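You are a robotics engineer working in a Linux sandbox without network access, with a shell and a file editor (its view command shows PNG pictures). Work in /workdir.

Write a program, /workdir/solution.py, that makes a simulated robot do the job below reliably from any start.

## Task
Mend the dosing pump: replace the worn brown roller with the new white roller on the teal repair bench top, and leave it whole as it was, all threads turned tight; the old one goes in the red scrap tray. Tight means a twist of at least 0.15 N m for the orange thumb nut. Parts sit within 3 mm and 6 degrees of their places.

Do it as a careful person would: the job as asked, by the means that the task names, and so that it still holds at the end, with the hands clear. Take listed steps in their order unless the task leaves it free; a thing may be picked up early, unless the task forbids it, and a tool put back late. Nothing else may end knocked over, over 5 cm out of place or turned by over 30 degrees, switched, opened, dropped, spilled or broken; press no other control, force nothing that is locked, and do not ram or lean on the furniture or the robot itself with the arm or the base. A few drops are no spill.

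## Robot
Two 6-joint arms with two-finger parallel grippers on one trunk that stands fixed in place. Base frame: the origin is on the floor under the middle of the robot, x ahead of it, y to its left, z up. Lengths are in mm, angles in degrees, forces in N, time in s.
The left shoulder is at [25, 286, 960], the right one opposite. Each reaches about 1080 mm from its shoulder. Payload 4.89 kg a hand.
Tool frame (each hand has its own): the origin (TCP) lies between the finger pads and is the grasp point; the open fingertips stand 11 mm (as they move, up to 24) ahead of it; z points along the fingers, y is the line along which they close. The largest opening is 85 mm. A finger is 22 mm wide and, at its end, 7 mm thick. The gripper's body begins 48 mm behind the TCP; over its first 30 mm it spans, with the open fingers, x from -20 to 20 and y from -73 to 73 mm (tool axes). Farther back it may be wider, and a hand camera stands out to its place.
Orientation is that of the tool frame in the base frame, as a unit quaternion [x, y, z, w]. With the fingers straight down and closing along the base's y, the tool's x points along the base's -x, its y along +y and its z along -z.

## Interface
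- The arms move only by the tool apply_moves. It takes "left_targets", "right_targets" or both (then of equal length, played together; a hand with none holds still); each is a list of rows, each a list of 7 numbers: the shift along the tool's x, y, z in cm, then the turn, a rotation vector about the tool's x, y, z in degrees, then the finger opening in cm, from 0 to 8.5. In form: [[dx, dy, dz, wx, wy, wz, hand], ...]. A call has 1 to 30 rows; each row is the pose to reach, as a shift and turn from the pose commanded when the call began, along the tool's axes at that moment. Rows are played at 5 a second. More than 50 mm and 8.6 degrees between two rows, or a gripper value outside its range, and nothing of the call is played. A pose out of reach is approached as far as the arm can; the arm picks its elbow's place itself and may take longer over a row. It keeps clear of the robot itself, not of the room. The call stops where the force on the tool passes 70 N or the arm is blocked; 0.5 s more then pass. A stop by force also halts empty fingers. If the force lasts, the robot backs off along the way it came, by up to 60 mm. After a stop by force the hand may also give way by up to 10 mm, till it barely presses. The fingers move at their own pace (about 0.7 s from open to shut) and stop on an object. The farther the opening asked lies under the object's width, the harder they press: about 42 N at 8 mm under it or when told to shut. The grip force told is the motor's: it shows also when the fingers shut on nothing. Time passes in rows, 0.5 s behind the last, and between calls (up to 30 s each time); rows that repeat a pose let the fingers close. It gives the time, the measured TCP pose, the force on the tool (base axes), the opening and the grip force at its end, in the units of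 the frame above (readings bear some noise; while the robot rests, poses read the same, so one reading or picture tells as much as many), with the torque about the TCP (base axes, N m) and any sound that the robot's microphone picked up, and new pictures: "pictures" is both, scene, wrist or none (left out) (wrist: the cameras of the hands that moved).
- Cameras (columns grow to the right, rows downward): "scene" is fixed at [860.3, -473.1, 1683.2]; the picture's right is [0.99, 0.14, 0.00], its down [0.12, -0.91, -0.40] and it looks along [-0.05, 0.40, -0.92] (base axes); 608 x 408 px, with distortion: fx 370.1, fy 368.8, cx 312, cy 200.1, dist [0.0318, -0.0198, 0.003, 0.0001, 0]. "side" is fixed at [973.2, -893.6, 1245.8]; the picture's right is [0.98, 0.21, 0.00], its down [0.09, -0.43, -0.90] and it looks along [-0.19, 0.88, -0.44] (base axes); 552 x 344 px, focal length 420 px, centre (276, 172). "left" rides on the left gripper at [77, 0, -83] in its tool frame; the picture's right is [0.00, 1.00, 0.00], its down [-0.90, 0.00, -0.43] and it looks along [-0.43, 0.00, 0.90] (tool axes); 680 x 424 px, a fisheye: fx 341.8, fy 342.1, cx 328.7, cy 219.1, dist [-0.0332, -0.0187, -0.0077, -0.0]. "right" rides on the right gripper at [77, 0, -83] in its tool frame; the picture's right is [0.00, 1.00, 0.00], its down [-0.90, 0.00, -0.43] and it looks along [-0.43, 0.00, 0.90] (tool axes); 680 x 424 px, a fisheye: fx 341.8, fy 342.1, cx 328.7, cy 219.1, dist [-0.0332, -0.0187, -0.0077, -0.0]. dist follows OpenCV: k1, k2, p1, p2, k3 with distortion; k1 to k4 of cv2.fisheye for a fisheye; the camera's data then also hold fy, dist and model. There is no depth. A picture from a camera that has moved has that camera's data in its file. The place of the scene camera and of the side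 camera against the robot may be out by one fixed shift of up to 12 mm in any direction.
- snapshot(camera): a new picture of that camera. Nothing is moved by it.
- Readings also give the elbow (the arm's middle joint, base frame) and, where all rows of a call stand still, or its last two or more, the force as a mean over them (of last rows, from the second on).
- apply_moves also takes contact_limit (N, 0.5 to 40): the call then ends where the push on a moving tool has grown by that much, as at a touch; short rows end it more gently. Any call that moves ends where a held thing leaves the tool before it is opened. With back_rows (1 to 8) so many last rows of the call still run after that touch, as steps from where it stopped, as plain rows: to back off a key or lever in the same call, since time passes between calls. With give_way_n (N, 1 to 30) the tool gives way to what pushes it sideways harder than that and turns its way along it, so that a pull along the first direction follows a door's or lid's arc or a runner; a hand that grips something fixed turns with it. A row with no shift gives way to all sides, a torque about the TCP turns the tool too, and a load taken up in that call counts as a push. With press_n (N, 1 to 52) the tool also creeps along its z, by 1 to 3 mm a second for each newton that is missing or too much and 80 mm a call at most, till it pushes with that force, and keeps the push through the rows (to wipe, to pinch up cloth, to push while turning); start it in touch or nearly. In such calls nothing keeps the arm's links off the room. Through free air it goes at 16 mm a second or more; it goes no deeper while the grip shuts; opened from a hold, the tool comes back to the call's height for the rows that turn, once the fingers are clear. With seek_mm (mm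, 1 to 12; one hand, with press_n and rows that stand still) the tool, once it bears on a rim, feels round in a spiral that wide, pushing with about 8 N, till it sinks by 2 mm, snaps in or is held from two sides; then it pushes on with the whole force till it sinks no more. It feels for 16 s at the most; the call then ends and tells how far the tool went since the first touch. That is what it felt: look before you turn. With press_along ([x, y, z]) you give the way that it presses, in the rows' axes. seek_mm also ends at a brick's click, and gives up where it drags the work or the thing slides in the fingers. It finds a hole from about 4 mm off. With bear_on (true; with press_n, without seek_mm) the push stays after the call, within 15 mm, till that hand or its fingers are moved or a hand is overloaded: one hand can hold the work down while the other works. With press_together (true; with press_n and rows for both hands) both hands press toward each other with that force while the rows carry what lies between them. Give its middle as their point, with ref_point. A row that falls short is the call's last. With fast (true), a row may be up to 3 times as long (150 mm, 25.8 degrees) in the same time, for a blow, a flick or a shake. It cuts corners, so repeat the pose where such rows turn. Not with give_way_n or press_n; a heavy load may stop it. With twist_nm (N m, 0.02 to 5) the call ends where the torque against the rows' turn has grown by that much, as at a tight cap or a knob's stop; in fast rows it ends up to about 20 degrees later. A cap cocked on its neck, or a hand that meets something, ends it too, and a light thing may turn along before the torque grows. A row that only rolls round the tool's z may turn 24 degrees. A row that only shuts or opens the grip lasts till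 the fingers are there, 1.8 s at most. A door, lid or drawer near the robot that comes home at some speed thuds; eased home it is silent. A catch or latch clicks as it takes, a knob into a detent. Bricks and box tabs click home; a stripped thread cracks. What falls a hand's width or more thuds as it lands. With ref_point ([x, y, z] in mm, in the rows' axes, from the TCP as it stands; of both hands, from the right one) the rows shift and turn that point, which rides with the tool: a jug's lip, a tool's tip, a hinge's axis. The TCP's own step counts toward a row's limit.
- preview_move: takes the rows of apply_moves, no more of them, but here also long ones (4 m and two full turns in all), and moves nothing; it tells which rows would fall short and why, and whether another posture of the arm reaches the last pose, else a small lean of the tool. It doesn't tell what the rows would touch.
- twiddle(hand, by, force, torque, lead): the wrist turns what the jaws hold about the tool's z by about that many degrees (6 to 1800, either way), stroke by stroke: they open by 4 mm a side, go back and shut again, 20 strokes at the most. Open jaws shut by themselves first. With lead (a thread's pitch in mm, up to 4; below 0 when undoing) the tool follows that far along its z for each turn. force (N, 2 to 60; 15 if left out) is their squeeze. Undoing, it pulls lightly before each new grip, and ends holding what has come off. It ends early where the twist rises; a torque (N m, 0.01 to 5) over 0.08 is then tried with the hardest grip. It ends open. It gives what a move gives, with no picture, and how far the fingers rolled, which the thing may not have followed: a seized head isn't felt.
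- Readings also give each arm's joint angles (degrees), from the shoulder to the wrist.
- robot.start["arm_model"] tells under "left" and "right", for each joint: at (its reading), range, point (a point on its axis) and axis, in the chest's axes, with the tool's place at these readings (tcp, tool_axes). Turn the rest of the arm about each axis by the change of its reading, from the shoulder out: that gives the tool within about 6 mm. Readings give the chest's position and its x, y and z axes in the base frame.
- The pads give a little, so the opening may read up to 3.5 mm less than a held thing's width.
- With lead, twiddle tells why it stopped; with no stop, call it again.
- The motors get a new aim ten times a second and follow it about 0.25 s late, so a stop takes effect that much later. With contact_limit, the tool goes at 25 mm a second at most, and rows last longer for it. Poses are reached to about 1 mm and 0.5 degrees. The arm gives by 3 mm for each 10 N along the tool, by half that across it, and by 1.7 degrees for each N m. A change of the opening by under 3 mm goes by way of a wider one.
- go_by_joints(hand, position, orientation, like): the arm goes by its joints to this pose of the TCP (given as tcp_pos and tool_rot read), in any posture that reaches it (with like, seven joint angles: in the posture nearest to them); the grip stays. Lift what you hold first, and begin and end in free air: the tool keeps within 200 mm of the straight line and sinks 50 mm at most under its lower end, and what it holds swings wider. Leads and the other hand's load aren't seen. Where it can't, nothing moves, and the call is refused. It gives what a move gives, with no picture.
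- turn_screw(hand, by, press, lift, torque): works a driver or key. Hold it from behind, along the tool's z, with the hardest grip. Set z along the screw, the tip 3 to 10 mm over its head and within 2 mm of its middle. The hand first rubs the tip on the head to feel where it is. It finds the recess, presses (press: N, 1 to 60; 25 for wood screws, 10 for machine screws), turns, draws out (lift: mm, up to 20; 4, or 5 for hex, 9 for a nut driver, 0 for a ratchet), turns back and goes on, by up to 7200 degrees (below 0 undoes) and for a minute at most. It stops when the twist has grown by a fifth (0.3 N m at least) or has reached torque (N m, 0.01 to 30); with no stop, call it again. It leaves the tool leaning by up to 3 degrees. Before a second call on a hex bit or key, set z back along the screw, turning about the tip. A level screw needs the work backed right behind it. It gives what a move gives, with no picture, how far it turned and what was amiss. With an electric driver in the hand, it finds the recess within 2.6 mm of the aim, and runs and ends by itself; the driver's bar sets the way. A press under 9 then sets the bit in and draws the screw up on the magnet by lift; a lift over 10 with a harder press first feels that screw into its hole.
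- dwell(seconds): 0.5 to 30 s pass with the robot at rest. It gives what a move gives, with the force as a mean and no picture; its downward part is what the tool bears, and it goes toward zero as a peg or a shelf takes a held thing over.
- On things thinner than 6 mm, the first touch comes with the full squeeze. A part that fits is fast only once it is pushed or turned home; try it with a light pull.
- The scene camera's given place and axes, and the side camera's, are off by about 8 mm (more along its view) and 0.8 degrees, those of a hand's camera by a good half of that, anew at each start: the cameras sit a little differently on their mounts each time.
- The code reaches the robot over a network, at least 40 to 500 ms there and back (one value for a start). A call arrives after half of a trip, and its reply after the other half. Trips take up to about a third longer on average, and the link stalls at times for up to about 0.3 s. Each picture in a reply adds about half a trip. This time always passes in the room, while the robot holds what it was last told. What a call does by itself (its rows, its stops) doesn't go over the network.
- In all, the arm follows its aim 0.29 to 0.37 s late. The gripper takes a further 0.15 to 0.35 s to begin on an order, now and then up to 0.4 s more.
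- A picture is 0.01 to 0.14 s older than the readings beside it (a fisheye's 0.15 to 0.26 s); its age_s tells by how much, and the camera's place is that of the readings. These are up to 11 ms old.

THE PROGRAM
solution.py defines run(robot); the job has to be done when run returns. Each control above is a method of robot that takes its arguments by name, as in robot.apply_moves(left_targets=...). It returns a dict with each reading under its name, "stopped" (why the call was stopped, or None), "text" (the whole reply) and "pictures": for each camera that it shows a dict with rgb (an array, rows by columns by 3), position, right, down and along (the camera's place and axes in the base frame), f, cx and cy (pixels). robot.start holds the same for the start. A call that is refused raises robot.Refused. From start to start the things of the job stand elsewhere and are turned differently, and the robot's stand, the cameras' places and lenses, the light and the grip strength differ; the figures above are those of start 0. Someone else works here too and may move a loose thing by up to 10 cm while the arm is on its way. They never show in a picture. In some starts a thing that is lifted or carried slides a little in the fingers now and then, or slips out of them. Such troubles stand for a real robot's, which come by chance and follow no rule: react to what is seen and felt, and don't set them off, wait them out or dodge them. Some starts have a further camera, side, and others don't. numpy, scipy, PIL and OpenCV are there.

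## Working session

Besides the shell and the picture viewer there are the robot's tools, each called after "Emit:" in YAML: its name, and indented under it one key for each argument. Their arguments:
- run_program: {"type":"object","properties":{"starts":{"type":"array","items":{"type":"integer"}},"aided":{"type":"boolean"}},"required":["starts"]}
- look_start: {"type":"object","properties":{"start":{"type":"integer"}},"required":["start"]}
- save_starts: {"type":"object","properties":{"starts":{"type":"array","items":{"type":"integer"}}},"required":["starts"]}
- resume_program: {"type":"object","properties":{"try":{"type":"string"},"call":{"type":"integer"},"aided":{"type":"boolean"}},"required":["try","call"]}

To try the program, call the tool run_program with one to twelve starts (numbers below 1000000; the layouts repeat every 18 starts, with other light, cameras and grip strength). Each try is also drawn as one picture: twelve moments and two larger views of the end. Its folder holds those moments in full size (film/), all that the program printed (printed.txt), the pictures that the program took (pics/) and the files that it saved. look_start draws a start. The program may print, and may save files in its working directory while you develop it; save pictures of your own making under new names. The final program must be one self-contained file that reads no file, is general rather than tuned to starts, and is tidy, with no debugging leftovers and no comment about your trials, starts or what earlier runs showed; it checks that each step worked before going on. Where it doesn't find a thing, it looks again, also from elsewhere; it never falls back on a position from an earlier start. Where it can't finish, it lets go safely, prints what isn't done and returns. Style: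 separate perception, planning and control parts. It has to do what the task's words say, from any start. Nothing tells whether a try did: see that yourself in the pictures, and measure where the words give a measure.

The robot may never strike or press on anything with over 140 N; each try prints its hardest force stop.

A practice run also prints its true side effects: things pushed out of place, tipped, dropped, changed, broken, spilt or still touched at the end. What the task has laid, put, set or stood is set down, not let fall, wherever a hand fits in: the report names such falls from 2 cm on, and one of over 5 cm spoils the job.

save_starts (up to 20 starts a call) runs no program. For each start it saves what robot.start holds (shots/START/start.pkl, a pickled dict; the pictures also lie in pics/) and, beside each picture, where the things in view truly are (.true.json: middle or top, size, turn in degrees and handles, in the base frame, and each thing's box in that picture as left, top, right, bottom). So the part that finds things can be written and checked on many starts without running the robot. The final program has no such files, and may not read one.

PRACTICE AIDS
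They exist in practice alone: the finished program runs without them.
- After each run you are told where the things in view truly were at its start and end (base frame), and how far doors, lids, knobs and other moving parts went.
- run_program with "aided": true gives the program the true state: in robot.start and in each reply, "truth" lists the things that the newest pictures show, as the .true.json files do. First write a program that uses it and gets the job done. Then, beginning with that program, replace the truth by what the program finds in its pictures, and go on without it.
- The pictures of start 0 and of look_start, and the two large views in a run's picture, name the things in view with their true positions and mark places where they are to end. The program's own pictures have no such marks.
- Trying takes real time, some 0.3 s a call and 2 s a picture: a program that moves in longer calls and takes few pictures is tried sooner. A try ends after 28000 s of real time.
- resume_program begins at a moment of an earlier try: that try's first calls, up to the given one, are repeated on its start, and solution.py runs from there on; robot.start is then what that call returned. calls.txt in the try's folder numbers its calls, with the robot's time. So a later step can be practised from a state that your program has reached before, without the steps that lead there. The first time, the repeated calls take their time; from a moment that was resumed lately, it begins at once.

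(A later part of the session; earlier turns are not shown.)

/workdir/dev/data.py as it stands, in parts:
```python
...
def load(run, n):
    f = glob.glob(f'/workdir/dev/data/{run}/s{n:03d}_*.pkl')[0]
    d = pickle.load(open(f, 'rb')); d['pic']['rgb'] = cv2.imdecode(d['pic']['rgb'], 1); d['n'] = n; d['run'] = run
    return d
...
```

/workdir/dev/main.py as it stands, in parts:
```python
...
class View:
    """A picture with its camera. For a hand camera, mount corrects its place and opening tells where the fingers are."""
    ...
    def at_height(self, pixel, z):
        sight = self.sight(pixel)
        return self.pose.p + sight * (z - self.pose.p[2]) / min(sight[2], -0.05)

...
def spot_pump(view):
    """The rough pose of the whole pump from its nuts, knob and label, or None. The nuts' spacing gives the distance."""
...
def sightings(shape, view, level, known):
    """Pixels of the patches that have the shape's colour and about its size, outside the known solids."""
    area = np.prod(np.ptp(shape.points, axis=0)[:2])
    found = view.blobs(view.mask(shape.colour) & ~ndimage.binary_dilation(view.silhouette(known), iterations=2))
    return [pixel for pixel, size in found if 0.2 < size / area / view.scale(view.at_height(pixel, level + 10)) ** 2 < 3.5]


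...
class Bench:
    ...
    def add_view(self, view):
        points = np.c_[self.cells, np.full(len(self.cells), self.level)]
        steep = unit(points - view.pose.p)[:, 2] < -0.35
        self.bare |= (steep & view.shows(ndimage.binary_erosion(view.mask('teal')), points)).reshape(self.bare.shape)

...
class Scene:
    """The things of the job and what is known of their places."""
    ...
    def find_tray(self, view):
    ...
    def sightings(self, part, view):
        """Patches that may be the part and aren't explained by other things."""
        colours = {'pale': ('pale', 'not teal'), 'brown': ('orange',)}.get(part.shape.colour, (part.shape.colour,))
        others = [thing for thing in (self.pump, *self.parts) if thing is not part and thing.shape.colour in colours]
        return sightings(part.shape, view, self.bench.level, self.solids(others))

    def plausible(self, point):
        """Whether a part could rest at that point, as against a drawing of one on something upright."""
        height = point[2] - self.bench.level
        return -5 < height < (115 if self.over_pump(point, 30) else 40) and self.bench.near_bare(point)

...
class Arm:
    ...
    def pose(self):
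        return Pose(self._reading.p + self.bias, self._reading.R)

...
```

```bash
cd /workdir/dev; sed -n 1,330p src/4_control.py
```

```text
# ======================================================================================================================
# Control: moves of the arm, and the skills built on them
# ======================================================================================================================

LEAST_TORQUE, AIMED_TORQUE = 0.15, 0.27
NUT_OPENING, NUT_GRIP_DEPTH = 36, 6
PARKING = {'left thumb nut': (-130, -40, 0), 'right thumb nut': (105, -110, 0), 'cover': (0, -140, 0), 'rotor disc': (-125, -125, 0)}
SPARE_PARKING = (-140, 20, 0)
# Views for calibration: heading against the way out from the shoulder, lean, and shift outward and to the left.
CALIBRATION_VIEWS = ((0, 22, 0, 0), (0, 0, -45, 0), (90, 0, 0, 30), (90, -30, -15, 0), (-90, -30, -15, 0), (-90, 0, 0, -30),
                     (-160, 0, -40, 0))


class Unfinished(Exception):
    """A step can't be done."""


class Setback(Exception):
    """A step has failed in a way that another attempt may mend."""


class Arm:
    """One arm. Every move is worked out from the pose last measured, so each one also corrects the one before."""

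    def __init__(self, robot, side):
        self.robot, self.side = robot, side
        self.bias = np.zeros(3)
        self._note(robot.start)
        self.opening = min(self.width, FULL_OPENING)

    def _note(self, reply):
        self._reading = Pose(reply[f'{self.side}_tcp_pos'], Rotation.from_quat(reply[f'{self.side}_tool_rot']).as_matrix())
        self.width, self.roll = reply[f'{self.side}_width'], reply[f'{self.side}_joint angles'][-1]
        self.torque = np.array(reply[f'{self.side}_torque'])
        return bool(reply['stopped'])

    @property
    def pose(self):
        return Pose(self._reading.p + self.bias, self._reading.R)

    def _play(self, steps, **options):
        """Plays poses given in the tool frame. True if the call was stopped."""
        rows = [[*map(float, step.p / 10), *map(float, rotation_vector(step.R)), self.opening / 10] for step in steps]
        return self._note(self.robot.apply_moves(**{f'{self.side}_targets': rows}, **options))

    def follow(self, poses, stride=30, **options):
        """Moves through the poses in rows of at most the stride. True if it was stopped on the way."""
        rows = []
        for a, b in zip([self.pose, *poses], poses):
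            count = 1 + int(max(length(b.p - a.p) / stride, length(rotation_vector(a.R.T @ b.R)) / 8) - 1e-6)
            rows += [a.toward(b, share) for share in np.linspace(0, 1, count + 1)[1:]]
        for first in range(0, len(rows), 27):
            part = rows[first:first + 27]
            if first:
                part.insert(0, self.pose.toward(part[0], 0.5))
            if length(part[0].p - self.pose.p) > 48 or length(rotation_vector(self.pose.R.T @ part[0].R)) > 8.5:
                return True
            if self._play([self.pose.inverse() * pose for pose in part], **options):
                return True
        return False

    def feel(self, goal, limit, stride=1.5):
        """Creeps toward the goal. True if it touched something."""
        return self.follow([goal], stride, contact_limit=limit)

    def align(self, goal, tolerance=0.3):
        """Corrects until the play in the joints is taken up."""
        for _ in range(5):
            error = self.pose.inverse() * goal
            if length((goal.p - self.pose.p)[:2]) < tolerance and abs(error.p[2]) < 1 and length(rotation_vector(error.R)) < 0.4:
                return
            if self.follow([goal, goal], contact_limit=6):
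                return

    def grip(self, opening):
        self.opening = float(np.clip(opening, 0, FULL_OPENING))
        self._play([Pose()])

    def spin(self, angle, pivot=np.zeros(3), pitch=0.0, step=23.9, **options):
        """Rolls about the tool's z through the pivot, advancing along a thread of that pitch. True if it was stopped."""
        angles = np.linspace(0, angle, 2 + int(abs(angle) / step))[1:]
        return self._play([Pose(pivot - turned(Z, a) @ pivot + pitch * a / 360 * Z, turned(Z, a)) for a in angles], **options)

    def seek(self):
        """Presses straight down and feels round for the hole or pin below."""
        self._play([Pose()] * 3, press_n=8, seek_mm=4, press_along=[float(v) for v in -self.pose.R[2]])

    def rest(self, seconds=0.5):
        self._note(self.robot.dwell(seconds=seconds))

    def twist(self):
        """The torque about the vertical, averaged at rest."""
        readings = []
        for _ in range(3):
            self.rest()
            readings.append(self.torque[2])
        return np.mean(readings)

    def look(self, mount):
        self.rest()
        view = View(self.robot.snapshot(camera=self.side)['pictures'][self.side], mount, self.width)
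        self.bias += 0.2 * np.clip(view.tool.p - self.pose.p, -2, 2)
        return view


class Worker:
    """The skills of the job. Each checks its own result, and raises Setback or Unfinished if it has failed."""

    def __init__(self, robot):
        self.robot, self.arm = robot, Arm(robot, 'right')
        self.kinematics = Kinematics(robot.start, 'right')
        self.mount, self.scene = np.zeros(6), None
        self.load = self.held = None

    # Moving and looking

    def planner(self, without=None):
        return Planner(self.kinematics, self.scene.relief(without), self.scene.pump.pose)

    def check_load(self):
        """Raises Setback if the part has left the fingers."""
        if self.load and self.arm.width < self.load.shape.width / 2:
            part, self.load = self.load, None
            part.last_seen = self.arm.pose.p
            raise Setback(f'the {part.name} slipped out of the fingers')

    def travel(self, goal, opening=None):
        arm = self.arm
        carried = [*finger_solids(round(arm.width))]
        if self.load:
            carried.append(self.held.apply(self.load.shape.points))
        elif opening is not None:
            arm.opening = min(opening, FULL_OPENING)
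            carried += finger_solids(round(arm.opening))
        stride = 22 if self.load else 32
        for _ in range(3):
            stopped = arm.follow(self.planner().path(arm.pose, goal, carried, stride), stride + 3)
            self.check_load()
            if stopped:
                arm.follow([arm.pose.raised(30)])
            elif length(arm.pose.p - goal.p) < 4 and length(rotation_vector(arm.pose.R.T @ goal.R)) < 1.5:
                return
        raise Setback('the hand could not get where it was going')

    def look(self):
        view = self.arm.look(self.mount)
        self.check_load()
        if self.scene:
            self.scene.bench.add_view(view)
        return view

    def look_from(self, tool):
        self.travel(tool, FULL_OPENING)
        return self.look()

    def fixed_view(self, camera='scene'):
        return View(self.robot.snapshot(camera=camera)['pictures'][camera])

    def overview(self, point):
        """Pictures of a wide stretch of bench around the point, one after the other."""
        return (self.look_from(tool) for tool in self.planner().viewpoints(point, 190))

    def watch_pump(self, view):
        """Follows the pump in that view, and returns how far it has moved. Raises Setback if it had to be found again."""
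        before = self.scene.pump.pose
        if self.scene.track_pump(view):
            return length(self.scene.pump.pose.p - before.p)
        self.arm.follow([self.arm.pose.raised(50)])
        if not any(self.scene.find_pump(view) for view in self.overview(before.p + 40 * Z)):
            raise Unfinished('the pump is out of sight')
        raise Setback('the pump was not where it had been')

    # Getting to know the bench

    def withdraw_left_arm(self):
        """Draws the idle hand back in front of its own shoulder, where it is in nobody's way."""
        left = Arm(self.robot, 'left')
        home = Kinematics(self.robot.start, 'left').shoulder + (420, 10, 120)
        left.follow([Pose([*left.pose.p[:2], max(left.pose.p[2], home[2])], left.pose.R), Pose(home, left.pose.R)], 40)

    def first_views(self):
        """Ever more pictures in which the pump may show: from the fixed cameras, then from a sweep of the hand."""
        yield self.fixed_view()
        if 'side' in self.robot.start['pictures']:
            yield self.fixed_view('side')
        for heading in (0, -25, 25, 50):
            way = turned(Z, heading) @ X
            self.arm.follow([Pose(self.kinematics.shoulder + 560 * way + 130 * Z, pointing_down(heading, 15))])
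            yield self.look()
            yield self.fixed_view()

    def survey(self):
        """Finds the pump, calibrates the hand camera on it, maps the bench and finds the tray and the new roller."""
        self.withdraw_left_arm()
        first, rough = next(((view, pose) for view in self.first_views() for pose in [spot_pump(view)] if pose), (None, None))
        if rough is None:
            raise Unfinished('the pump is nowhere to be seen')
        scene = self.scene = Scene(rough)
        scene.bench.add_view(first)
        scene.find_tray(first)
        high, near = next(((view, pose) for view in self.overview(rough.p + 50 * Z) for pose in [spot_pump(view)] if pose), (None, None))
        if near is None:
            raise Unfinished('the hand camera does not find the pump')
        scene.place_pump(near)
        outward = self.kinematics.outward(near.p)
        views = [high]
        for heading, lean, out, left in CALIBRATION_VIEWS:
            R = pointing_down(outward + heading, lean)
            tool = Pose(near.p + (NUT_SEAT + NUT_TOP) * Z + turned(Z, outward) @ (out, left, 0) - 62 * R[:, 2], R)
            if self.kinematics.reaches(tool, near.p[2]):
                views.append(self.look_from(tool))
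        self.mount, pump, misfit = calibrate(views, near, scene.pump_outline())
        if len(views) < 5 or misfit > 0.8:
            raise Unfinished('the hand camera could not be calibrated on the pump')
        scene = self.scene = Scene(pump)
        first.pose = Pose(first.pose.p + pump.p - rough.p, first.pose.R)
        for view in (first, *views):
            scene.bench.add_view(view)
        if not (scene.find_tray(high) or scene.find_tray(first)):
            self.search_tray()
        found = [view.at_height(pixel, pump.p[2] + 13) for view in (first, high) for pixel in scene.sightings(scene.new_roller, view)]
        scene.new_roller.last_seen = next((point for point in found if scene.plausible(point)), pump.p)
        self.search(scene.new_roller)

    def ring_of_stations(self):
        pump = self.scene.pump.pose
        return [pump.apply(turned(Z, angle) @ X * radius + 10 * Z) for radius in (170, 330) for angle in (-90, -150, -30, 180, 0)]

    def search_tray(self):
        scene = self.scene
        stations = ([scene.tray.pose.p] if scene.tray.pose else []) + self.ring_of_stations()
        if not any(scene.find_tray(view) for station in stations for view in self.overview(station)):
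            raise Unfinished('the scrap tray is nowhere to be seen')

    def stations(self, part):
        """Where to look for a part: where it was last, where the fixed camera shows something like it, then all round."""
        scene = self.scene
        level = scene.bench.level
        yield np.r_[part.last_seen[:2], level + (50 if scene.over_pump(part.last_seen) else 12)]
        view = self.fixed_view()
        found = [view.at_height(pixel, level + 12) for pixel in scene.sightings(part, view)]
        yield from sorted(filter(scene.plausible, found), key=lambda point: length(point - part.last_seen))[:3]
        yield scene.pump.pose.p + 50 * Z
        yield from self.ring_of_stations()

    def search(self, part):
        """Finds a part in whatever pose it has come to rest."""
        part.pose, part.mounted = None, False
        for station in self.stations(part):
            for _ in range(3):
                views = [self.look_from(tool) for tool in self.planner().viewpoints(station, 70)]
                pose = self.scene.recognise(part, views) if len(views) == 2 else None
                if pose is None:
                    break
                middle = pose.apply(part.shape.middle)
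                if length(middle - station) < 50:
                    part.pose = pose
                    return
                station = middle
        raise Unfinished(f'the {part.name} is nowhere to be seen')

    def lose_track(self, part, why):
        part.last_seen, part.pose, part.mounted = part.pose.p, None, False
        raise Setback(f'the {part.name} {why}')

    # Picking up and setting down

    def descend(self, goal, limit=6):
        """Comes down onto the goal in stages, each correcting the last. True if something was in the way."""
        for height, stride in ((9, 5), (3, 3), (0, 2)):
            if self.arm.pose.p[2] > goal.p[2] + height + 1 and self.arm.feel(goal.raised(height), limit, stride):
                return True
        self.arm.align(goal)
        return False

    def take(self, part, tool, opening):
        """Looks once more, grips the part and lifts it free."""
        arm, scene, shape, planned = self.arm, self.scene, part.shape, part.pose
        self.travel(tool.raised(28), opening)
        view = self.look()
        if part.mounted:
            self.watch_pump(view)
        elif not scene.confirm(part, view):
            self.lose_track(part, 'was not where it had been')
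        tool = part.pose * planned.inverse() * tool
        blocked = self.descend(tool)
        if not blocked:
            arm.grip(0)
        if blocked or abs(arm.width - shape.width) > 4:
            arm.grip(opening)
            arm.feel(arm.pose.raised(30), 10, 5)
            if part.mounted and blocked:
                raise Setback(f'the fingers did not get round the {part.name}')
            self.lose_track(part, 'could not be gripped')
        standing = not part.mounted and part.pose.tilt < 1
        if standing:
            scene.confirm(part, self.look())
        self.hold(part, arm.pose.inverse() * part.pose)
        self.lift(shape.entry + 5)

    def hold(self, part, held):
        """Notes the part as the hand's load. The fingers have centred it between them."""
        held.p[1] -= held.apply(np.mean(part.shape.band) * Z)[1]
        self.load, self.held = part, held
        part.last_seen, part.pose, part.mounted = part.pose.p, None, False

    def lift(self, height):
        goal = self.arm.pose.raised(height)
        for limit in (8, 12, 16):
            touched = self.arm.feel(goal, limit, 4)
            self.check_load()
            if not touched:
                return
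        raise Unfinished(f'the {self.load.name} does not come free')

    def release(self, spare=12):
        """Lets go of the load where it is and rises clear of it."""
        part, arm = self.load, self.arm
        part.pose, self.load = arm.pose * self.held, None
        arm.grip(part.shape.width + spare)
        arm.follow([arm.pose.raised(30)], 12)

    def lower(self, tool):
        """Lowers the load until it is borne. False if it met something well above the ground."""
        arm = self.arm
        if not arm.feel(tool.raised(5), 3, 4):
            self.check_load()
            arm.feel(tool.raised(-5), 2.5, 1.2)
        self.check_load()
        return arm.pose.p[2] < tool.p[2] + 14
```

```bash
cd /workdir/dev; sed -n 330,700p src/4_control.py; cat src/5_job.py
```

```text
        return arm.pose.p[2] < tool.p[2] + 14

    def wished_spot(self, part):
        return self.scene.pump.pose.apply(PARKING.get(part.name, SPARE_PARKING))

    def park(self, tilt=0):
        """Sets the load down on bare bench."""
        part, planner = self.load, self.planner()
        plans = (planner.on_bench(part, self.held, self.wished_spot(part), t) for t in (tilt, 0, 10, 25, 50, 90))
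        tool = next(filter(None, plans), None)
        if tool is None:
            raise Unfinished(f'there is no room for the {part.name}')
        self.travel(tool.raised(22))
        self.lower(tool)
        self.release()
        pose, level = part.pose, self.scene.bench.level
        if pose.tilt < 10:
            part.pose = Pose([*pose.p[:2], level], swing(pose.axis, Z) @ pose.R)
        if pose.tilt >= 10 or not self.scene.confirm(part, self.look()):
            part.last_seen = pose.p
            self.search(part)

    def fetch(self, part, *next_places):
        """Takes the part so that it can go on to one of the places, first setting it upright or in the open if need be."""
        for _ in range(5):
            planner = self.planner(without=part)
            for place in next_places:
                grasp = planner.grasp(part, lambda held: place(planner, held))
                if grasp:
                    return self.take(part, *grasp)
            for tilt in (0, max(part.pose.tilt - 90, 20), part.pose.tilt):
                grasp = planner.grasp(part, lambda held: planner.on_bench(part, held, self.wished_spot(part), tilt))
                if grasp:
                    self.take(part, *grasp)
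                    self.park(tilt)
                    break
            else:
                break
        raise Unfinished(f'there is no way to grip the {part.name}')

    def persist(self, part, attempt, done):
        """Makes attempts with the part until done() holds, finding it again or setting it down after each setback."""
        for _ in range(12):
            try:
                if self.load is None and part.pose is None:
                    self.search(part)
                if self.load is None and done():
                    return
                attempt()
            except Setback as setback:
                print(f'Trying again: {setback}.')
        raise Unfinished(f'the {part.name} gave too much trouble')

    # Taking the pump apart

    def take_off(self, part):
        """Moves a part from the pump to the bench."""
        def attempt():
            if part.shape is NUT and part.mounted:
                self.unscrew(part)
            if self.load is None:
                self.fetch(part, lambda planner, held: planner.on_bench(part, held, self.wished_spot(part)))
            self.park()

        self.persist(part, attempt, lambda: not self.scene.over_pump(part.pose.apply(part.shape.middle), part.shape.width / 2))

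    def view_of_rotor(self):
        view = self.look_from(self.planner().viewpoints(self.scene.pump.pose.p + DISC_SEAT * Z, 70)[0])
        self.watch_pump(view)
        return view

    def retried(self, action):
        for _ in range(3):
            try:
                return action()
            except Setback as setback:
                print(f'Trying again: {setback}.')
        raise Unfinished('the pump could not be examined')

    def measure_rotor(self):
        """Reads the rotor's angle from the holes in its disc."""
        view, disc = self.view_of_rotor(), self.scene.disc
        pose = best_fit(DISC, [disc.pose * Pose(R=turned(Z, spin)) for spin in range(0, 120, 15)], [view], gates=(8, 3))
        if match(DISC, pose, view) < GOOD_MATCH - 0.2 or length(pose.p - disc.pose.p) > 3:
            raise Setback('the rotor disc did not show clearly')
        self.scene.turn_rotor(wrapped(pose.yaw - disc.pose.yaw, 120))

    def identify_worn_roller(self):
        view, scene = self.view_of_rotor(), self.scene
        worn = max(scene.rollers, key=lambda roller: brown_share(view, roller.pose))
        if brown_share(view, worn.pose) < 0.5:
            raise Setback('no brown roller showed on the rotor')
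        worn.name, worn.shape, scene.new_roller.seat = 'worn roller', BROWN_ROLLER, worn.seat
        return worn

    def scrap(self, part):
        """Sets the part down in the tray."""
        scene, placed = self.scene, []

        def in_tray(planner, held, tilts=(0, 90, 30, 60)):
            return next(filter(None, (planner.in_tray(part, held, scene.tray.pose, tilt) for tilt in tilts)), None)

        def attempt():
            if self.load is None:
                as_it_lies = (0,) if part.pose.tilt < 45 else (90,)
                self.fetch(part, lambda planner, held: in_tray(planner, held, as_it_lies), in_tray)
            tool, expected = in_tray(self.planner(), self.held), scene.tray.pose.p
            if tool is None:
                raise Unfinished('the tray is out of reach')
            self.travel(tool.raised(36))
            if not scene.find_tray(self.look()):
                self.search_tray()
            if length(scene.tray.pose.p - expected) > 8:
                raise Setback('the tray was not where it had been')
            if not self.lower(tool):
                self.lift(25)
                raise Setback('something was in the way in the tray')
            self.release(spare=10)
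            view = self.look()
            scene.find_tray(view)
            if not any(scene.in_tray(view.at_height(pixel, scene.bench.level + 15)) for pixel in scene.sightings(part, view)):
                self.lose_track(part, 'did not show in the tray')
            placed.append(True)

        self.persist(part, attempt, lambda: bool(placed) and scene.in_tray(part.pose.apply(part.shape.middle)))

    # Putting it together

    def has_slid(self, view):
        """Checks the load's place in the fingers, and takes the new one if it has changed."""
        shape = self.load.shape
        held, score = in_hand(shape, self.held, view)
        change = self.held.inverse() * held
        slid = length(change.p) > 1.8 or length(rotation_vector(change.R)) > 2.5
        if slid and score > 0.6:
            self.held = held
            return True
        return False

    def insert(self, part):
        """Brings the held part over its pins and down onto its seat. A nut stops where its thread begins."""
        arm, shape = self.arm, part.shape
        stop = THREAD_LENGTH if shape is NUT else 0

        def seated():
            tool = self.planner().on_seat(part, self.held)
            if tool is None:
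                self.park()
                raise Setback(f'the {part.name} did not sit well in the fingers')
            return tool

        self.has_slid(self.look())
        self.travel(seated().raised(shape.entry + 12))
        view = self.look()
        if self.watch_pump(view) > 5:
            raise Setback('the pump had moved')
        if shape.colour != 'pale':
            self.has_slid(view)
        tool = seated()
        if not self.descend(tool.raised(shape.entry + 2), limit=4):
            self.check_load()
            arm.feel(arm.pose.raised(tool.p[2] + stop - 3 - arm.pose.p[2]), 4)
        self.check_load()
        if arm.pose.p[2] > tool.p[2] + stop + 1.5:
            arm.seek()
            self.check_load()
        height = arm.pose.p[2] - tool.p[2] - stop
        if not -3 < height < max(2.5, shape.entry - 12):
            self.lift(shape.entry + 8 - height)
            self.park()
            raise Setback(f'the {part.name} did not go onto its seat')
        return height

    def put_on(self, part):
        """Moves a part from the bench onto its seat in the pump."""
        scene = self.scene

        def attempt():
            if self.load is None:
                self.fetch(part, lambda planner, held: planner.on_seat(part, held))
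            height = self.insert(part)
            if part.shape is NUT:
                self.tighten(part)
            self.release(spare=9)
            part.mounted = True
            scene.place_pump(scene.pump.pose)
            if part.shape.colour != 'pale':
                self.check_seated(part)
            elif height > 1.5:
                self.press_home(part)

        self.persist(part, attempt, lambda: part.mounted)

    def check_seated(self, part):
        view = self.look()
        self.watch_pump(view)
        pose = fit(part.shape, part.pose, [view], np.array([[0.2, 0, 0, 0, 0, 0], [0, 0.2, 0, 0, 0, 0], [0, 0, 5, 0, 0, 0]]))
        if match(part.shape, pose, view) < GOOD_MATCH - 0.2 or length(pose.p - part.pose.p) > 2.2:
            self.lose_track(part, 'did not show on its seat')

    def press_home(self, part):
        """Presses a part down with the fingertips, either side of what stands up through it, and checks its height."""
        scene, opening = self.scene, 30 if part.shape is COVER else 8
        top = part.pose.apply(part.shape.points[:, 2].max() * Z)
        heading = scene.pump.pose.yaw + 90 if part.shape is COVER else bearing(scene.pump.pose.p - top)
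        tool = Pose(top + fingertip(opening) * Z, pointing_down(heading))
        self.travel(tool.raised(part.shape.entry + 8), opening)
        self.arm.align(tool.raised(part.shape.entry + 8))
        self.arm.feel(tool.raised(-5), 8)
        height = self.arm.pose.p[2] - tool.p[2]
        self.arm.follow([tool.raised(part.shape.entry + 8)])
        if abs(height) > 2:
            self.lose_track(part, 'did not sit on its seat')

    # Threads

    def regrip(self, nut, rise, roll):
        """Opens, turns the wrist back to that roll, centres on the nut, which is so far up its stud, and grips it."""
        arm = self.arm
        if arm.opening != NUT_OPENING:
            arm.grip(NUT_OPENING)
        arm.spin(roll - arm.roll)
        self.watch_pump(self.look())
        tool = self.kinematics.with_roll(self.nut_grip(nut, rise), -Z, roll)
        if self.descend(tool):
            arm.feel(tool.raised(30), 10, 5)
            raise Setback(f'the fingers did not get round the {nut.name}')
        arm.grip(0)
        if abs(arm.width - NUT.width) > 3:
            arm.grip(NUT_OPENING)
            arm.feel(tool.raised(30), 10, 5)
            self.lose_track(nut, 'could not be gripped')

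    def nut_grip(self, nut, rise):
        """The TCP's place for gripping a nut that is so far up its stud."""
        height = rise + np.mean(NUT.band) - NUT_GRIP_DEPTH + fingertip(NUT.width)
        return (self.scene.pump.pose * nut.seat).p + height * Z

    def comes_off(self, height):
        """A light pull on the gripped nut. True if it followed."""
        start = self.arm.pose.p[2]
        self.arm.feel(self.arm.pose.raised(height), 4)
        return self.arm.pose.p[2] - start > height - 1.5 or self.arm.width < NUT.width / 2

    def unscrew(self, nut):
        """Undoes the nut, stroke by stroke, and ends holding it clear of the stud."""
        arm, rise = self.arm, 0.0
        self.travel(self.kinematics.with_roll(self.nut_grip(nut, 25), -Z, WRIST_RANGE), NUT_OPENING)
        for _ in range(12):
            self.regrip(nut, min(rise, THREAD_LENGTH), WRIST_RANGE)
            nut.pose = (self.scene.pump.pose * nut.seat).raised(min(rise, THREAD_LENGTH))
            held, before = arm.pose.inverse() * nut.pose, arm.roll
            arm.spin(-WRIST_RANGE - before, pitch=THREAD_PITCH)
            rise += THREAD_PITCH * (before - arm.roll) / 360
            if rise > THREAD_LENGTH - 0.5 and self.comes_off(8):
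                self.hold(nut, held)
                return self.lift(5)
        raise Unfinished(f'the {nut.name} does not come off')

    def start_thread(self, nut):
        """Turns the held nut on its stud until a light pull no longer lifts it. Returns the turn since it caught."""
        arm = self.arm
        for _ in range(3):
            pivot = self.held.apply(NUT_TOP * Z) * (1, 1, 0)
            arm.spin(-WRIST_RANGE - arm.roll, pivot)
            arm.follow([arm.pose.raised(-0.7)])
            before = arm.roll
            arm.spin(WRIST_RANGE - before, pivot, THREAD_PITCH, twist_nm=0.12)
            turn, low = arm.roll - before, arm.pose
            if not self.comes_off(5):
                return turn
            self.check_load()
            arm.feel(low.raised(-3), 4)
        self.lift(NUT.entry)
        self.park()
        raise Setback(f'the {nut.name} did not catch the thread')

    def tighten(self, nut):
        """Runs the held nut down its stud and pulls it tight. Ends gripping it."""
        arm = self.arm
        rise = THREAD_LENGTH - THREAD_PITCH * self.start_thread(nut) / 360
        self.load, nut.pose = None, self.scene.pump.pose * nut.seat
        for _ in range(12):
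            self.regrip(nut, max(rise, 0), -WRIST_RANGE)
            before = arm.roll
            met = arm.spin(WRIST_RANGE - before, pitch=THREAD_PITCH, twist_nm=0.12)
            rise -= THREAD_PITCH * (arm.roll - before) / 360
            if met and self.pull_tight(nut, max(rise, 0)):
                self.load, self.held = nut, arm.pose.inverse() * nut.pose
                return
        raise Unfinished(f'the {nut.name} does not come tight')

    def pull_tight(self, nut, rise):
        """Turns the nut on in small steps until the torque is well over the least. False if it doesn't build up."""
        arm = self.arm
        arm.grip(NUT_OPENING)
        self.regrip(nut, rise, min(arm.roll, 60))
        idle, torque = arm.twist(), 0
        for _ in range(12):
            arm.spin(float(np.clip((AIMED_TORQUE - torque) * 50, 3, 8)), step=2)
            torque = arm.twist() - idle
            if torque > AIMED_TORQUE:
                return True
        return torque > LEAST_TORQUE + 0.07

    # Leaving

    def stand_back(self):
        """Sets down whatever is still held and takes the hand clear of the bench."""
        arm = self.arm
        if self.load:
            try:
                self.park()
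            except (Setback, Unfinished):
                pass
        if arm.opening < arm.width + 5:
            arm.grip(arm.width + 10)
        if self.scene:
            way = turned(Z, self.kinematics.outward(arm.pose.p)) @ X
            arm.follow([arm.pose.raised(40)])
            home = np.r_[(self.kinematics.shoulder + 620 * way)[:2], self.scene.bench.level + 300]
            self.travel(self.kinematics.with_roll(home, -Z, arm.roll), FULL_OPENING)


# ======================================================================================================================
# The job
# ======================================================================================================================

def steps(worker):
    """Does the job, naming each step before it begins."""
    yield 'find the pump, the tray and the new roller'
    worker.survey()
    scene = worker.scene
    for part in (*scene.nuts, scene.cover):
        yield f'take off the {part.name}'
        worker.take_off(part)
    yield 'take off the rotor disc'
    worker.retried(worker.measure_rotor)
    worker.take_off(scene.disc)
    yield 'put the worn roller in the scrap tray'
    worker.scrap(worker.retried(worker.identify_worn_roller))
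    for part in (scene.new_roller, scene.disc, scene.cover, *scene.nuts):
        yield f'fit the {part.name}'
        worker.put_on(part)


def run(robot):
    worker, step = Worker(robot), None
    try:
        for step in steps(worker):
            print(f'Next: {step}.')
        print('The pump is mended.')
    except (Unfinished, Setback, robot.Refused) as trouble:
        print(f'Not done: "{step}" and the steps after it, because {trouble}.')
    try:
        worker.stand_back()
    except (Setback, robot.Refused) as trouble:
        print(f'The hand has stopped short of its resting place: {trouble}.')
```

```bash
cd /workdir/dev; cat data.py; cat lib0.py; cat exp7.py
```

```text
import pickle, glob, cv2, numpy as np
def load(run, n):
    f = glob.glob(f'/workdir/dev/data/{run}/s{n:03d}_*.pkl')[0]
    d = pickle.load(open(f, 'rb')); d['pic']['rgb'] = cv2.imdecode(d['pic']['rgb'], 1); d['n'] = n; d['run'] = run
    return d
def find(run, tag):
    return [load(run, int(f.split('/')[-1][1:4])) for f in sorted(glob.glob(f'/workdir/dev/data/{run}/s???_{tag}.pkl'))]
def sheet(ims, cols, out='/workdir/dev/m1.png', labels=None):
    ims = [np.ascontiguousarray(i) for i in ims]
    if labels:
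        for i, l in zip(ims, labels): cv2.putText(i, str(l), (3, 12), 0, 0.42, (255, 255, 0), 1)
    h = max(i.shape[0] for i in ims); w = max(i.shape[1] for i in ims)
    ims = [cv2.copyMakeBorder(i, 0, h - i.shape[0], 0, w - i.shape[1], 0) for i in ims]
    while len(ims) % cols: ims.append(ims[0] * 0)
    cv2.imwrite(out, np.vstack([np.hstack(ims[i:i + cols]) for i in range(0, len(ims), cols)])[..., ::-1])
import numpy as np, cv2, pickle, time
from scipy.spatial.transform import Rotation as Rot

def down(yaw, lean=0.0):
    """Tool axes: fingers down, camera looking toward the heading yaw; lean tips the fingers toward that heading."""
    base = np.array([[-1., 0, 0], [0, 1, 0], [0, 0, -1]])
    return Rot.from_euler('z', yaw, degrees=True).as_matrix() @ Rot.from_euler('y', -lean, degrees=True).as_matrix() @ base

class Arm:
    def __init__(s, robot, side):
        s.robot, s.side = robot, side
        s.take(robot.start)
        s.p, s.R = s.mp.copy(), s.mR.copy()
        s.grip = min(85, s.width)
    def take(s, r):
        s.r = r
        s.mp = np.array(r[s.side + '_tcp_pos'], float)
        s.mR = Rot.from_quat(r[s.side + '_tool_rot']).as_matrix()
        s.width = r[s.side + '_width']
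        s.F = np.array(r[s.side + '_contact_force'])
        s.T = np.array(r[s.side + '_torque'])
    def sync(s):
        s.p, s.R = s.mp.copy(), s.mR.copy()
    def rows(s, poses):
        return [[*(s.R.T @ (p - s.p) / 10), *Rot.from_matrix(s.R.T @ R).as_rotvec(degrees=True), min(85, max(0, g)) / 10] for p, R, g in poses]
    def path(s, p, R, g, step=40, turn=8, p0=None, R0=None):
        p0 = s.p if p0 is None else p0
        R0 = s.R if R0 is None else R0
        rv = Rot.from_matrix(R0.T @ R).as_rotvec()
        n = max(1, int(np.ceil(max(np.linalg.norm(p - p0) / step, np.degrees(np.linalg.norm(rv)) / turn))))
        return [(p0 + (p - p0) * k / n, R0 @ Rot.from_rotvec(rv * k / n).as_matrix(), g) for k in range(1, n + 1)]
    def play(s, poses, **kw):
        for i in range(0, len(poses), 30):
            part = poses[i:i + 30]
            r = s.robot.apply_moves(**{s.side + '_targets': [[float(v) for v in row] for row in s.rows(part)]}, **kw)
            s.take(r)
            s.p, s.R, s.grip = np.array(part[-1][0]), part[-1][1], part[-1][2]
            if r['stopped']:
                s.sync()
                break
        return r
    def go(s, p=None, R=None, g=None, step=40, hold=0, **kw):
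        p = s.p if p is None else np.array(p, float)
        R = s.R if R is None else R
        g = s.grip if g is None else g
        ps = s.path(p, R, g, step)
        return s.play(ps + [ps[-1]] * hold, **kw)
    def show(s, tag=''):
        e = Rot.from_matrix(s.R.T @ s.mR).as_rotvec(degrees=True)
        print(tag, 't', s.r['t'], 'pos', s.mp, 'err', np.round(s.mp - s.p, 1), np.round(e, 2), 'w', s.width, 'gf', s.r[s.side + '_grasp_force'], 'F', s.F, 'T', s.T, 'stop', (s.r['stopped'] or '')[:70])

def brief(r):
    return ' | '.join(l.replace('right_','') for l in r['text'].split('\n') if not l.startswith(('left_','chest','right_elbow','right_tool','right_joint','right joints')))
def tr(r, key=''):
    t = r.get('truth')
    t = t['things'] if isinstance(t, dict) else t
    return [(x['name'], x.get('centre'), x.get('yaw'), x.get('tilt')) for x in t if key in x['name'] and 'centre' in x]
def settle(a, p, n=3):
    p = np.array(p, float)
    for i in range(n):
        e = p - a.mp
        if np.linalg.norm(e) < 0.4: break
        a.go(a.p + 0.8 * e, hold=1)
    print('   settled', np.round(p - a.mp, 1))
def snap(robot, key=None):
    r = robot.snapshot(camera='right')
    if key is not None: print('   truth', tr(r, key))
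    return r

def roll(a, deg, dz=0.0, g=None, step=24, pre=0, post=0, **kw):
    g = a.grip if g is None else g
    n = int(np.ceil(abs(deg) / step))
    rows = [[0,0,0,0,0,0,g/10]] * pre + [[0,0,dz*k/n/10,0,0,deg*k/n,g/10] for k in range(1,n+1)]
    rows += [rows[-1]] * post
    t0 = time.time(); s0 = a.r['t']
    r = a.robot.apply_moves(right_targets=rows, **kw); a.take(r)
    a.p = a.p + a.R[:,2]*dz; a.R = a.R @ Rot.from_euler('z', deg, degrees=True).as_matrix(); a.grip = g
    if r['stopped']: a.sync()
    a.show(f"roll {deg:.0f} sim {r['t']-s0:.1f} real {time.time()-t0:.1f} J7 {r['right_joint angles'][-1]}")
    return r
def grip(a, g, **kw):
    t0 = time.time(); s0 = a.r['t']
    r = a.go(g=g, **kw)
    a.show(f"grip {g:.0f} sim {r['t']-s0:.1f} real {time.time()-t0:.1f}")

class Log:
    pass
def shot(robot, tag, key=None):
    r = robot.snapshot(camera='right')
    t = r['truth']; t = t['things'] if isinstance(t, dict) else t
    pic = dict(r['pictures']['right']); pic['rgb'] = cv2.imencode('.png', pic['rgb'])[1]
    SHOTS.append(tag)
    pickle.dump(dict(tag=tag, pic=pic, truth=t, p=A[0].mp.copy(), R=A[0].mR.copy(), w=A[0].width), open(f's{len(SHOTS):03d}_{tag.replace(" ","_")}.pkl', 'wb'))
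    if key is not None: print('   truth', tag, tr(r, key))
    return t
SHOTS=[]; A=[]
def pos(t, name, near):
    c = [np.array(x.get('centre', x.get('top')), float) for x in t if x['name'] == name]
    return min(c, key=lambda q: np.linalg.norm(q[:2] - near[:2]))
def at(p, z): return np.array([p[0], p[1], z], float)
def J7(a): return a.r['right_joint angles'][-1]
def turn_to(a, yaw):
    cur = np.degrees(np.arctan2(-a.R[1,0], -a.R[0,0]))
    d = -((yaw - cur + 180) % 360 - 180)
    if J7(a) + d > 172: d -= 360
    if J7(a) + d < -172: d += 360
    if abs(d) > 9: roll(a, d)
def undo(a, robot, n):
    a.go(at(n, 880), g=38); roll(a, 168 - J7(a))
    a.go(at(n, 840), step=20, hold=1); settle(a, at(n, 840))
    for i in range(9):
        a.go(g=18 if i == 0 else 20)
        roll(a, -336, dz=-336/360)
        if i >= 5:
            p = a.p.copy()
            r = a.go(p + [0,0,14], step=2.5, contact_limit=4); a.show('pull')
            if not r['stopped']: break
            a.go(p)
        roll(a, 168 - J7(a), g=34, pre=1)
    a.go(at(n, 875), g=0)
def put(a, robot, P, ztop, zlow, g, tag, key, R=None):
    a.go(at(P, a.p[2]), R); a.go(at(P, ztop), hold=1); shot(robot, tag + '_held', key); held(a, tag)
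    a.go(at(P, zlow), step=1.5, contact_limit=3); a.show('set')
    a.go(g=g); a.go(a.p + [0,0,30], step=15); shot(robot, tag + '_parked30', key)
    a.go(a.p + [0,0,40]); shot(robot, tag + '_parked70')
    a.go(at(P, 880))
def insert(a, robot, P, z0, z1, tag, key):
    a.go(at(P, a.p[2])); a.go(at(P, z0), step=15, hold=1); settle(a, at(P, z0)); shot(robot, tag + '_over', key); held(a, tag)
    r = a.go(at(a.p, z1 - 3), step=1.5, contact_limit=5); a.show(tag + ' insert'); shot(robot, tag + '_touch', key)
    if a.mp[2] > z1 + 1.5:
        t0 = time.time()
        r = robot.apply_moves(right_targets=[[0,0,0,0,0,0,a.grip/10]]*3, press_n=8, seek_mm=4); a.take(r); a.sync(); print(brief(r), time.time()-t0)
        shot(robot, tag + '_seek', key)
        if a.mp[2] > z1 + 3: raise Lost('not in')
def do_up(a, robot):
    roll(a, -168 - J7(a))
    for i in range(10):
        r = roll(a, 168 - J7(a), dz=336/360, twist_nm=0.12, pre=1 if i else 0, g=18)
        shot(robot, 'screw', 'nut')
        if r['stopped']:
            print(brief(r)); break
        if i == 0:
            p = a.p.copy()
            r = a.go(p + [0,0,4], step=1.5, contact_limit=4); a.show('pull')
            a.go(p)
        roll(a, -168 - J7(a), g=34, pre=1)
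    a.go(g=0)
    if J7(a) > 100:
        roll(a, -100, g=34, pre=1); a.go(g=0)
    for k in range(8):
        r = roll(a, 3, step=1.5, post=2)
        if abs(a.T[2]) > 0.25: break
    a.go(g=40); a.go(at(a.p, 880), step=15); shot(robot, 'nut_done', 'nut')

def run(robot):
    try: job(robot)
    except Lost as e:
        a = A[0]; a.show('ABORT ' + str(e)); shot(robot, 'lost', '')
        a.go(at(a.p, 885), g=60); shot(robot, 'lost2', ''); robot.snapshot(camera='scene')
class Lost(Exception): pass
def held(a, tag):
    if a.width < 8: raise Lost(tag)
def pick(a, robot, name, P, zg, g0, tag, up, R=None, off=np.zeros(3)):
    for k in range(3):
        t = shot(robot, tag + '_pre', name)
        if k or P[2] < 770:
            q = [x for x in t if x['name'] == name]
            if not q: raise Lost('unseen')
            q = min(q, key=lambda x: np.linalg.norm(np.array(x['centre'][:2]) - P[:2]))
            if q['tilt'] > 5 or (k and abs(q['centre'][2] - z0) > 2): raise Lost('tilted')
            P = np.array(q['centre'])
        z0 = pos(t, name, P)[2]
        G = at(P, zg) + off
        a.go(G + [0,0,25], R, g=g0, hold=1); shot(robot, tag + '_pre1')
        r = a.go(G, step=5, contact_limit=6)
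        if r['stopped']: raise Lost('blocked')
        settle(a, G); shot(robot, tag + '_pre2'); grip(a, 0); shot(robot, tag + '_grip', name)
        r = a.go(a.p + [0,0,up], step=5, contact_limit=8); a.show(tag + ' up'); shot(robot, tag + '_lifted', name)
        if a.width > 8: return
        a.go(G + [0,0,up], g=g0)
    raise Lost('pick')
def job(robot):
    T0 = time.time(); print('wall', T0 % 10000)
    a = Arm(robot, 'right'); A.append(a)
    t = robot.start['truth']; t = t['things'] if isinstance(t, dict) else t
    c = pos(t, 'blue rotor disc', a.p) + [0, .3, 0]
    u = np.array([.7071, -.7071, 0]); v = np.array([.7071, .7071, 0])
    a.go(at(c - 40*v, 980), down(45), hold=1); shot(robot, 'pump_high')
    for y in (45, 135, -45, -135):
        a.go(at(c, 885)); turn_to(a, y); a.go(at(c, 885), down(y), hold=1); shot(robot, 'pump')
    N = [c - 56*u, c + 56*u]
    PN = [c - 130*v - 10*u, c - 130*v + 70*u]; PC = c - 205*v + 60*u; PD = c - 130*v + 145*u
    for n, P in zip(N, PN):
        undo(a, robot, n); turn_to(a, 45); shot(robot, 'nut_lifted', 'nut')
        put(a, robot, P, 776, 755, 45, 'nut', 'nut', down(45))
    print('nuts off', time.time() - T0)
    a.go(at(c, 885), down(45), hold=1); shot(robot, 'nonuts')
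    turn_to(a, -45); a.go(at(c, 860), down(-45), g=72, hold=1); pick(a, robot, 'clear pump cover', c, 826.5, 72, 'cover', 30)
    put(a, robot, PC, 775, 750, 72, 'cover', 'cover')
    turn_to(a, 45); a.go(at(PC, 830), down(45), hold=1); shot(robot, 'cover_side'); a.go(at(PC, 880))
    a.go(at(c, 885), down(45), hold=1, g=40); shot(robot, 'nocover')
    a.go(at(c, 855), hold=1); pick(a, robot, 'blue rotor disc', c, 831, 40, 'disc', 35)
    put(a, robot, PD, 785, 760, 40, 'disc', 'disc')
    a.go(at(c, 885), down(45), hold=1, g=34); shot(robot, 'nodisc')
    w = c - 19*v
    a.go(at(w, 850), hold=1); shot(robot, 'worn_pre')
    L = down(45, 22); pick(a, robot, 'worn brown roller', w, 790, 34, 'worn', 45, L, -16*L[:,2]); t = shot(robot, 'worn_lifted2')
    S = pos(t, 'scrap', c); d = S - [60,-420,0]; d[2] = 0; d /= np.linalg.norm(d)
    L = down(np.degrees(np.arctan2(d[1], d[0])), 22); G = at(S - 15*d, 761) - 16*L[:,2]
    a.go(at(c - 50*v + 100*u, 860), L); a.go(G + [0,0,45], hold=1); a.show('over tray'); shot(robot, 'tray_over', 'worn'); held(a, 'worn')
    a.go(G + [0,0,10]); a.go(G - [0,0,8], step=1.5, contact_limit=3); a.show('tray set'); a.go(g=32)
    a.go(a.p + [0,0,45] - 20*d, step=15); shot(robot, 'tray_done', 'worn'); a.go(at(c - 50*v + 100*u, 880))
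    a.go(at(c, 885), down(45), hold=1, g=40); t = shot(robot, 'noworn')
    a.go(at(w, 850), hold=1); shot(robot, 'pin')
    a.go(at(c, 885))
    print('stripped', time.time() - T0)
    r = robot.snapshot(camera='scene'); t = r['truth']; t = t['things'] if isinstance(t, dict) else t
    W = [np.array(x['centre']) for x in t if x['name'] == 'white roller' and x['centre'][2] < 770][0]
    a.go(at(W, 880)); a.go(at(W, 815), hold=1); pick(a, robot, 'white roller', W, 774, 40, 'white', 20)
    a.go(at(a.p, 865), step=20)
    insert(a, robot, w, 843, 807, 'white', 'white')
    a.go(g=32); a.go(at(w, 850), step=15); shot(robot, 'white_in', 'white'); a.go(at(c, 885), hold=1); shot(robot, 'white_in2')
    for name, P, zg, g0, z0, z1, yaw in (('blue rotor disc', PD, 772, 40, 842, 831, 45), ('clear pump cover', PC, 761.5, 72, 852, 826.5, -45)):
        a.go(at(P, 880), g=g0); turn_to(a, yaw); a.go(at(P, 815), down(yaw), hold=1); pick(a, robot, name, at(P, 745), zg, g0, name, 20)
        a.go(at(a.p, 865), step=20)
        insert(a, robot, c, z0, z1, name, name)
        a.go(g=g0); a.go(at(c, 885), step=15, hold=1); shot(robot, name + '_in', name)
    print('cover on', time.time() - T0)
    for n, P in zip(N, PN):
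        a.go(at(P, 880), g=45); turn_to(a, -135 - 20); a.go(at(P, 805), hold=1); pick(a, robot, 'orange thumb nut', at(P, 745), 766, 45, 'nut', 20)
        a.go(at(a.p, 870), step=20)
        insert(a, robot, n, 857, 846, 'nut', 'nut')
        do_up(a, robot)
    turn_to(a, 45); a.go(at(c, 885), down(45), hold=1); shot(robot, 'end', '')
    print('end', time.time() - T0)
```

```bash
cd /workdir/dev; cat > b.sh <<'EOF'
#!/bin/sh
cd /workdir/dev; cat src/[1-5]_*.py > main.py
EOF
chmod +x b.sh; ./b.sh
cat > u1.py <<'EOF'
import pickle, json, time, glob, numpy as np
from main import *
for s in range(18):
    st = pickle.load(open(f'/workdir/shots/{s}/start.pkl','rb'))
    tj = json.load(open(glob.glob(f'/workdir/shots/{s}/pics/*scene.true.json')[0]))
    th = tj['things'] if isinstance(tj, dict) else tj
    T = {x['name']: x for x in th}
    t0=time.time()
    out=[s, list(st['pictures'])]
    for cam in ('scene','side'):
        if cam not in st['pictures']: continue
        v = View(st['pictures'][cam])
        p = spot_pump(v)
        c = np.array(T['blue rotor disc']['centre'])
        if p is None: out.append((cam,None)); continue
        out.append((cam, np.round(p.p-[c[0],c[1],740],1).tolist(), round(p.yaw,1)))
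        if cam=='scene':
            sc = Scene(p); sc.bench.add_view(v)
            ok = sc.find_tray(v)
            tr = np.array(T['scrap'].get('top', T['scrap'].get('centre')))
            out.append(('tray', ok, ok and np.round(sc.tray.pose.p[:2]-tr[:2]-(p.p-c)[:2],1).tolist(), ok and round(sc.tray.pose.yaw), T['scrap'].get('yaw')))
            f = [v.at_height(px, p.p[2]+13) for px in sc.sightings(sc.new_roller, v)]
            w = [np.array(x['centre']) for x in th if x['name']=='white roller' and x['centre'][2]<770][0]
            out.append([(np.round((q-w-(p.p-c))[:2]).tolist(), bool(sc.plausible(q))) for q in f])
    print(*out, round(time.time()-t0,1))
print(st.keys()); print(st['arm_model']['right'])
EOF
python u1.py
```

```text
0 ['scene', 'right', 'left', 'side'] ('scene', None) ('side', [-3.7, -7.6, -0.9], np.float64(-45.0)) 0.1
1 ['scene', 'right', 'left', 'side'] ('scene', [-15.2, -7.1, -5.5], np.float64(-42.3)) ('tray', True, [7.9, 2.6], 135, -45.0) [([137.0, -228.0], True), ([187.0, -352.0], True), ([6.0, -0.0], True), ([-267.0, 237.0], True), ([-162.0, -376.0], True), ([-192.0, -310.0], True)] ('side', None) 0.9
2 ['scene', 'right', 'left', 'side'] ('scene', [-2.4, 9.0, -21.5], np.float64(-44.7)) ('tray', True, [2.6, -1.1], 135, -45.0) [([359.0, -174.0], True), ([315.0, -128.0], True), ([249.0, -219.0], True), ([0.0, -0.0], True), ([-167.0, 349.0], True), ([-265.0, -512.0], False), ([-275.0, -450.0], False)] ('side', [-1.9, 13.5, -9.5], np.float64(-44.3)) 0.7
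3 ['scene', 'right', 'left', 'side'] ('scene', None) ('side', [-0.3, 11.4, -19.4], np.float64(-44.3)) 0.7
4 ['scene', 'right', 'left', 'side'] ('scene', [6.4, 6.9, -16.3], np.float64(-45.0)) ('tray', True, [3.5, -0.9], 135, -45.0) [([-51.0, 473.0], True), ([-105.0, 427.0], True), ([-126.0, 396.0], True), ([0.0, 4.0], True)] ('side', [-8.1, -31.2, -6.7], np.float64(-45.5)) 0.8
5 ['scene', 'right', 'left', 'side'] ('scene', [18.4, -4.3, -42.5], np.float64(-42.7)) ('tray', True, [8.0, -1.4], 135, -45.0) [([376.0, -208.0], True), ([398.0, -372.0], True), ([301.0, -278.0], True), ([-79.0, 189.0], True), ([356.0, -341.0], True), ([-4.0, 5.0], True)] ('side', [-7.7, 1.2, -0.9], np.float64(-44.8)) 0.6
6 ['scene', 'right', 'left', 'side'] ('scene', [16.1, -7.1, -24.5], np.float64(-45.0)) ('tray', True, [2.7, -2.4], 135, -45.0) [([244.0, -235.0], True), ([0.0, -0.0], True), ([-24.0, 411.0], True), ([19.0, 500.0], True)] ('side', [0.4, 4.1, -1.5], np.float64(-44.5)) 1.0
7 ['scene', 'right', 'left', 'side'] ('scene', [-1.1, -1.7, 10.3], np.float64(-45.0)) ('tray', True, [3.1, -1.8], 135, -45.0) [([307.0, -263.0], True), ([1.0, -0.0], True)] ('side', [12.4, 7.0, -7.8], np.float64(-44.8)) 0.8
8 ['scene', 'right', 'left', 'side'] ('scene', [-3.3, 1.8, -13.5], np.float64(-43.8)) ('tray', True, [2.3, -0.3], 135, -45.0) [([337.0, -114.0], True), ([374.0, -208.0], True), ([281.0, -201.0], True), ([243.0, -146.0], True), ([1.0, 5.0], True), ([-61.0, -142.0], True), ([10.0, -293.0], True)] ('side', [-8.4, -10.7, -0.1], np.float64(-44.6)) 0.8
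9 ['scene', 'right', 'left', 'side'] ('scene', [-8.6, -0.2, -5.8], np.float64(-44.8)) ('tray', True, [1.7, -1.2], 135, -45.0) [([231.0, -347.0], True), ([129.0, -256.0], True), ([1.0, 2.0], True), ([147.0, -338.0], True), ([-364.0, 208.0], True)] ('side', [1.8, 1.8, -10.4], np.float64(-45.6)) 0.6
10 ['scene', 'right', 'left', 'side'] ('scene', None) ('side', None) 0.2
11 ['scene', 'right', 'left', 'side'] ('scene', [3.3, 7.9, -9.0], np.float64(-44.6)) ('tray', True, [2.3, 0.4], 135, -45.0) [([-110.0, 361.0], True), ([-97.0, 343.0], True), ([-124.0, 344.0], True), ([2.0, 4.0], True), ([216.0, -316.0], True), ([251.0, -382.0], True)] ('side', [7.5, -8.1, 1.5], np.float64(-45.8)) 0.9
12 ['scene', 'right', 'left', 'side'] ('scene', [2.1, -14.6, -19.3], np.float64(-45.7)) ('tray', True, [2.4, -4.7], 134, -45.0) [([385.0, -206.0], True), ([225.0, 365.0], True), ([1.0, 4.0], True), ([30.0, 197.0], True), ([12.0, 143.0], True), ([2.0, 252.0], True)] ('side', [15.5, -2.4, -17.7], np.float64(-45.9)) 0.8
13 ['scene', 'right', 'left', 'side'] ('scene', [-20.2, 8.8, -2.9], np.float64(-44.5)) ('tray', True, [-0.2, 4.3], 135, -45.0) [([-1.0, 3.0], True), ([274.0, -212.0], True), ([-321.0, -222.0], False)] ('side', [3.7, -12.4, -3.6], np.float64(-45.8)) 1.0
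14 ['scene', 'right', 'left', 'side'] ('scene', None) ('side', [6.9, -2.9, -6.6], np.float64(-45.9)) 0.5
15 ['scene', 'right', 'left', 'side'] ('scene', None) ('side', [7.4, -5.0, 6.2], np.float64(-44.8)) 0.4
16 ['scene', 'right', 'left', 'side'] ('scene', [-4.3, 13.3, 11.3], np.float64(-41.9)) ('tray', True, [5.3, 4.5], 136, -45.0) [([451.0, -328.0], True), ([467.0, -271.0], True), ([451.0, -255.0], True), ([418.0, -222.0], True), ([368.0, -323.0], True), ([350.0, -232.0], True), ([322.0, -276.0], True), ([7.0, -1.0], True), ([-78.0, 218.0], True)] ('side', [10.1, -0.5, -4.9], np.float64(-44.8)) 0.7
17 ['scene', 'right', 'left', 'side'] ('scene', [7.2, 0.6, -36.0], np.float64(-46.8)) ('tray', True, [3.6, 2.1], 135, -45.0) [([-974.0, 579.0], False), ([-500.0, 635.0], False), ([-822.0, 478.0], False), ([-521.0, 476.0], False), ([-509.0, 438.0], False), ([1.0, 12.0], True), ([141.0, -84.0], True), ([172.0, -117.0], True), ([200.0, -240.0], True), ([243.0, -244.0], True), ([258.0, -260.0], True), ([-737.0, -386.0], False), ([157.0, -282.0], True), ([274.0, -276.0], True), ([290.0, -291.0], True), ([167.0, -327.0], True), ([198.0, -357.0], True)] ('side', [0.8, 6.3, -21.9], np.float64(-43.9)) 0.8
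dict_keys(['stopped', 'text', 't', 'left_tcp_pos', 'left_tool_rot', 'left_contact_force', 'left_torque', 'left_width', 'left_grasp_force', 'left_joint angles', 'left_elbow', 'right_tcp_pos', 'right_tool_rot', 'right_contact_force', 'right_torque', 'right_width', 'right_grasp_force', 'right_joint angles', 'right_elbow', 'chest position', 'chest axes', 'pictures', 'arm_model'])
{'at': [-16.79, 5.45, 0.0, 91.83, 97.31, 89.99, -16.77], 'range': [[-170.0, 170.0], [-95.0, 112.0], [0.0, 0.0], [2.0, 164.0], [-66.0, 273.0], [-170.0, 170.0], [-175.0, 175.0]], 'point': [[60.0, -420.0, 0.0], [99.9, -287.9, 0.0], [99.9, -287.9, 0.0], [100.7, -425.0, 423.1], [472.9, -537.3, 373.4], [509.6, -415.7, 373.4], [605.4, -444.6, 273.5]], 'axis': [[0.0, 0.0, 1.0], [0.2888, 0.9574, 0.0], [0.0, 0.0, 0.0], [0.2888, 0.9574, 0.0], [-0.2888, -0.9574, 0.0], [-0.9574, 0.2888, -0.0006], [0.0006, 0.0001, -1.0]], 'slides': [False, False, False, False, False, False, False], 'tcp': [605.5, -444.5, 131.4], 'tool_axes': [[-1.0, 0.0003, -0.0006], [0.0003, 1.0, 0.0001], [0.0006, 0.0001, -1.0]]}
```

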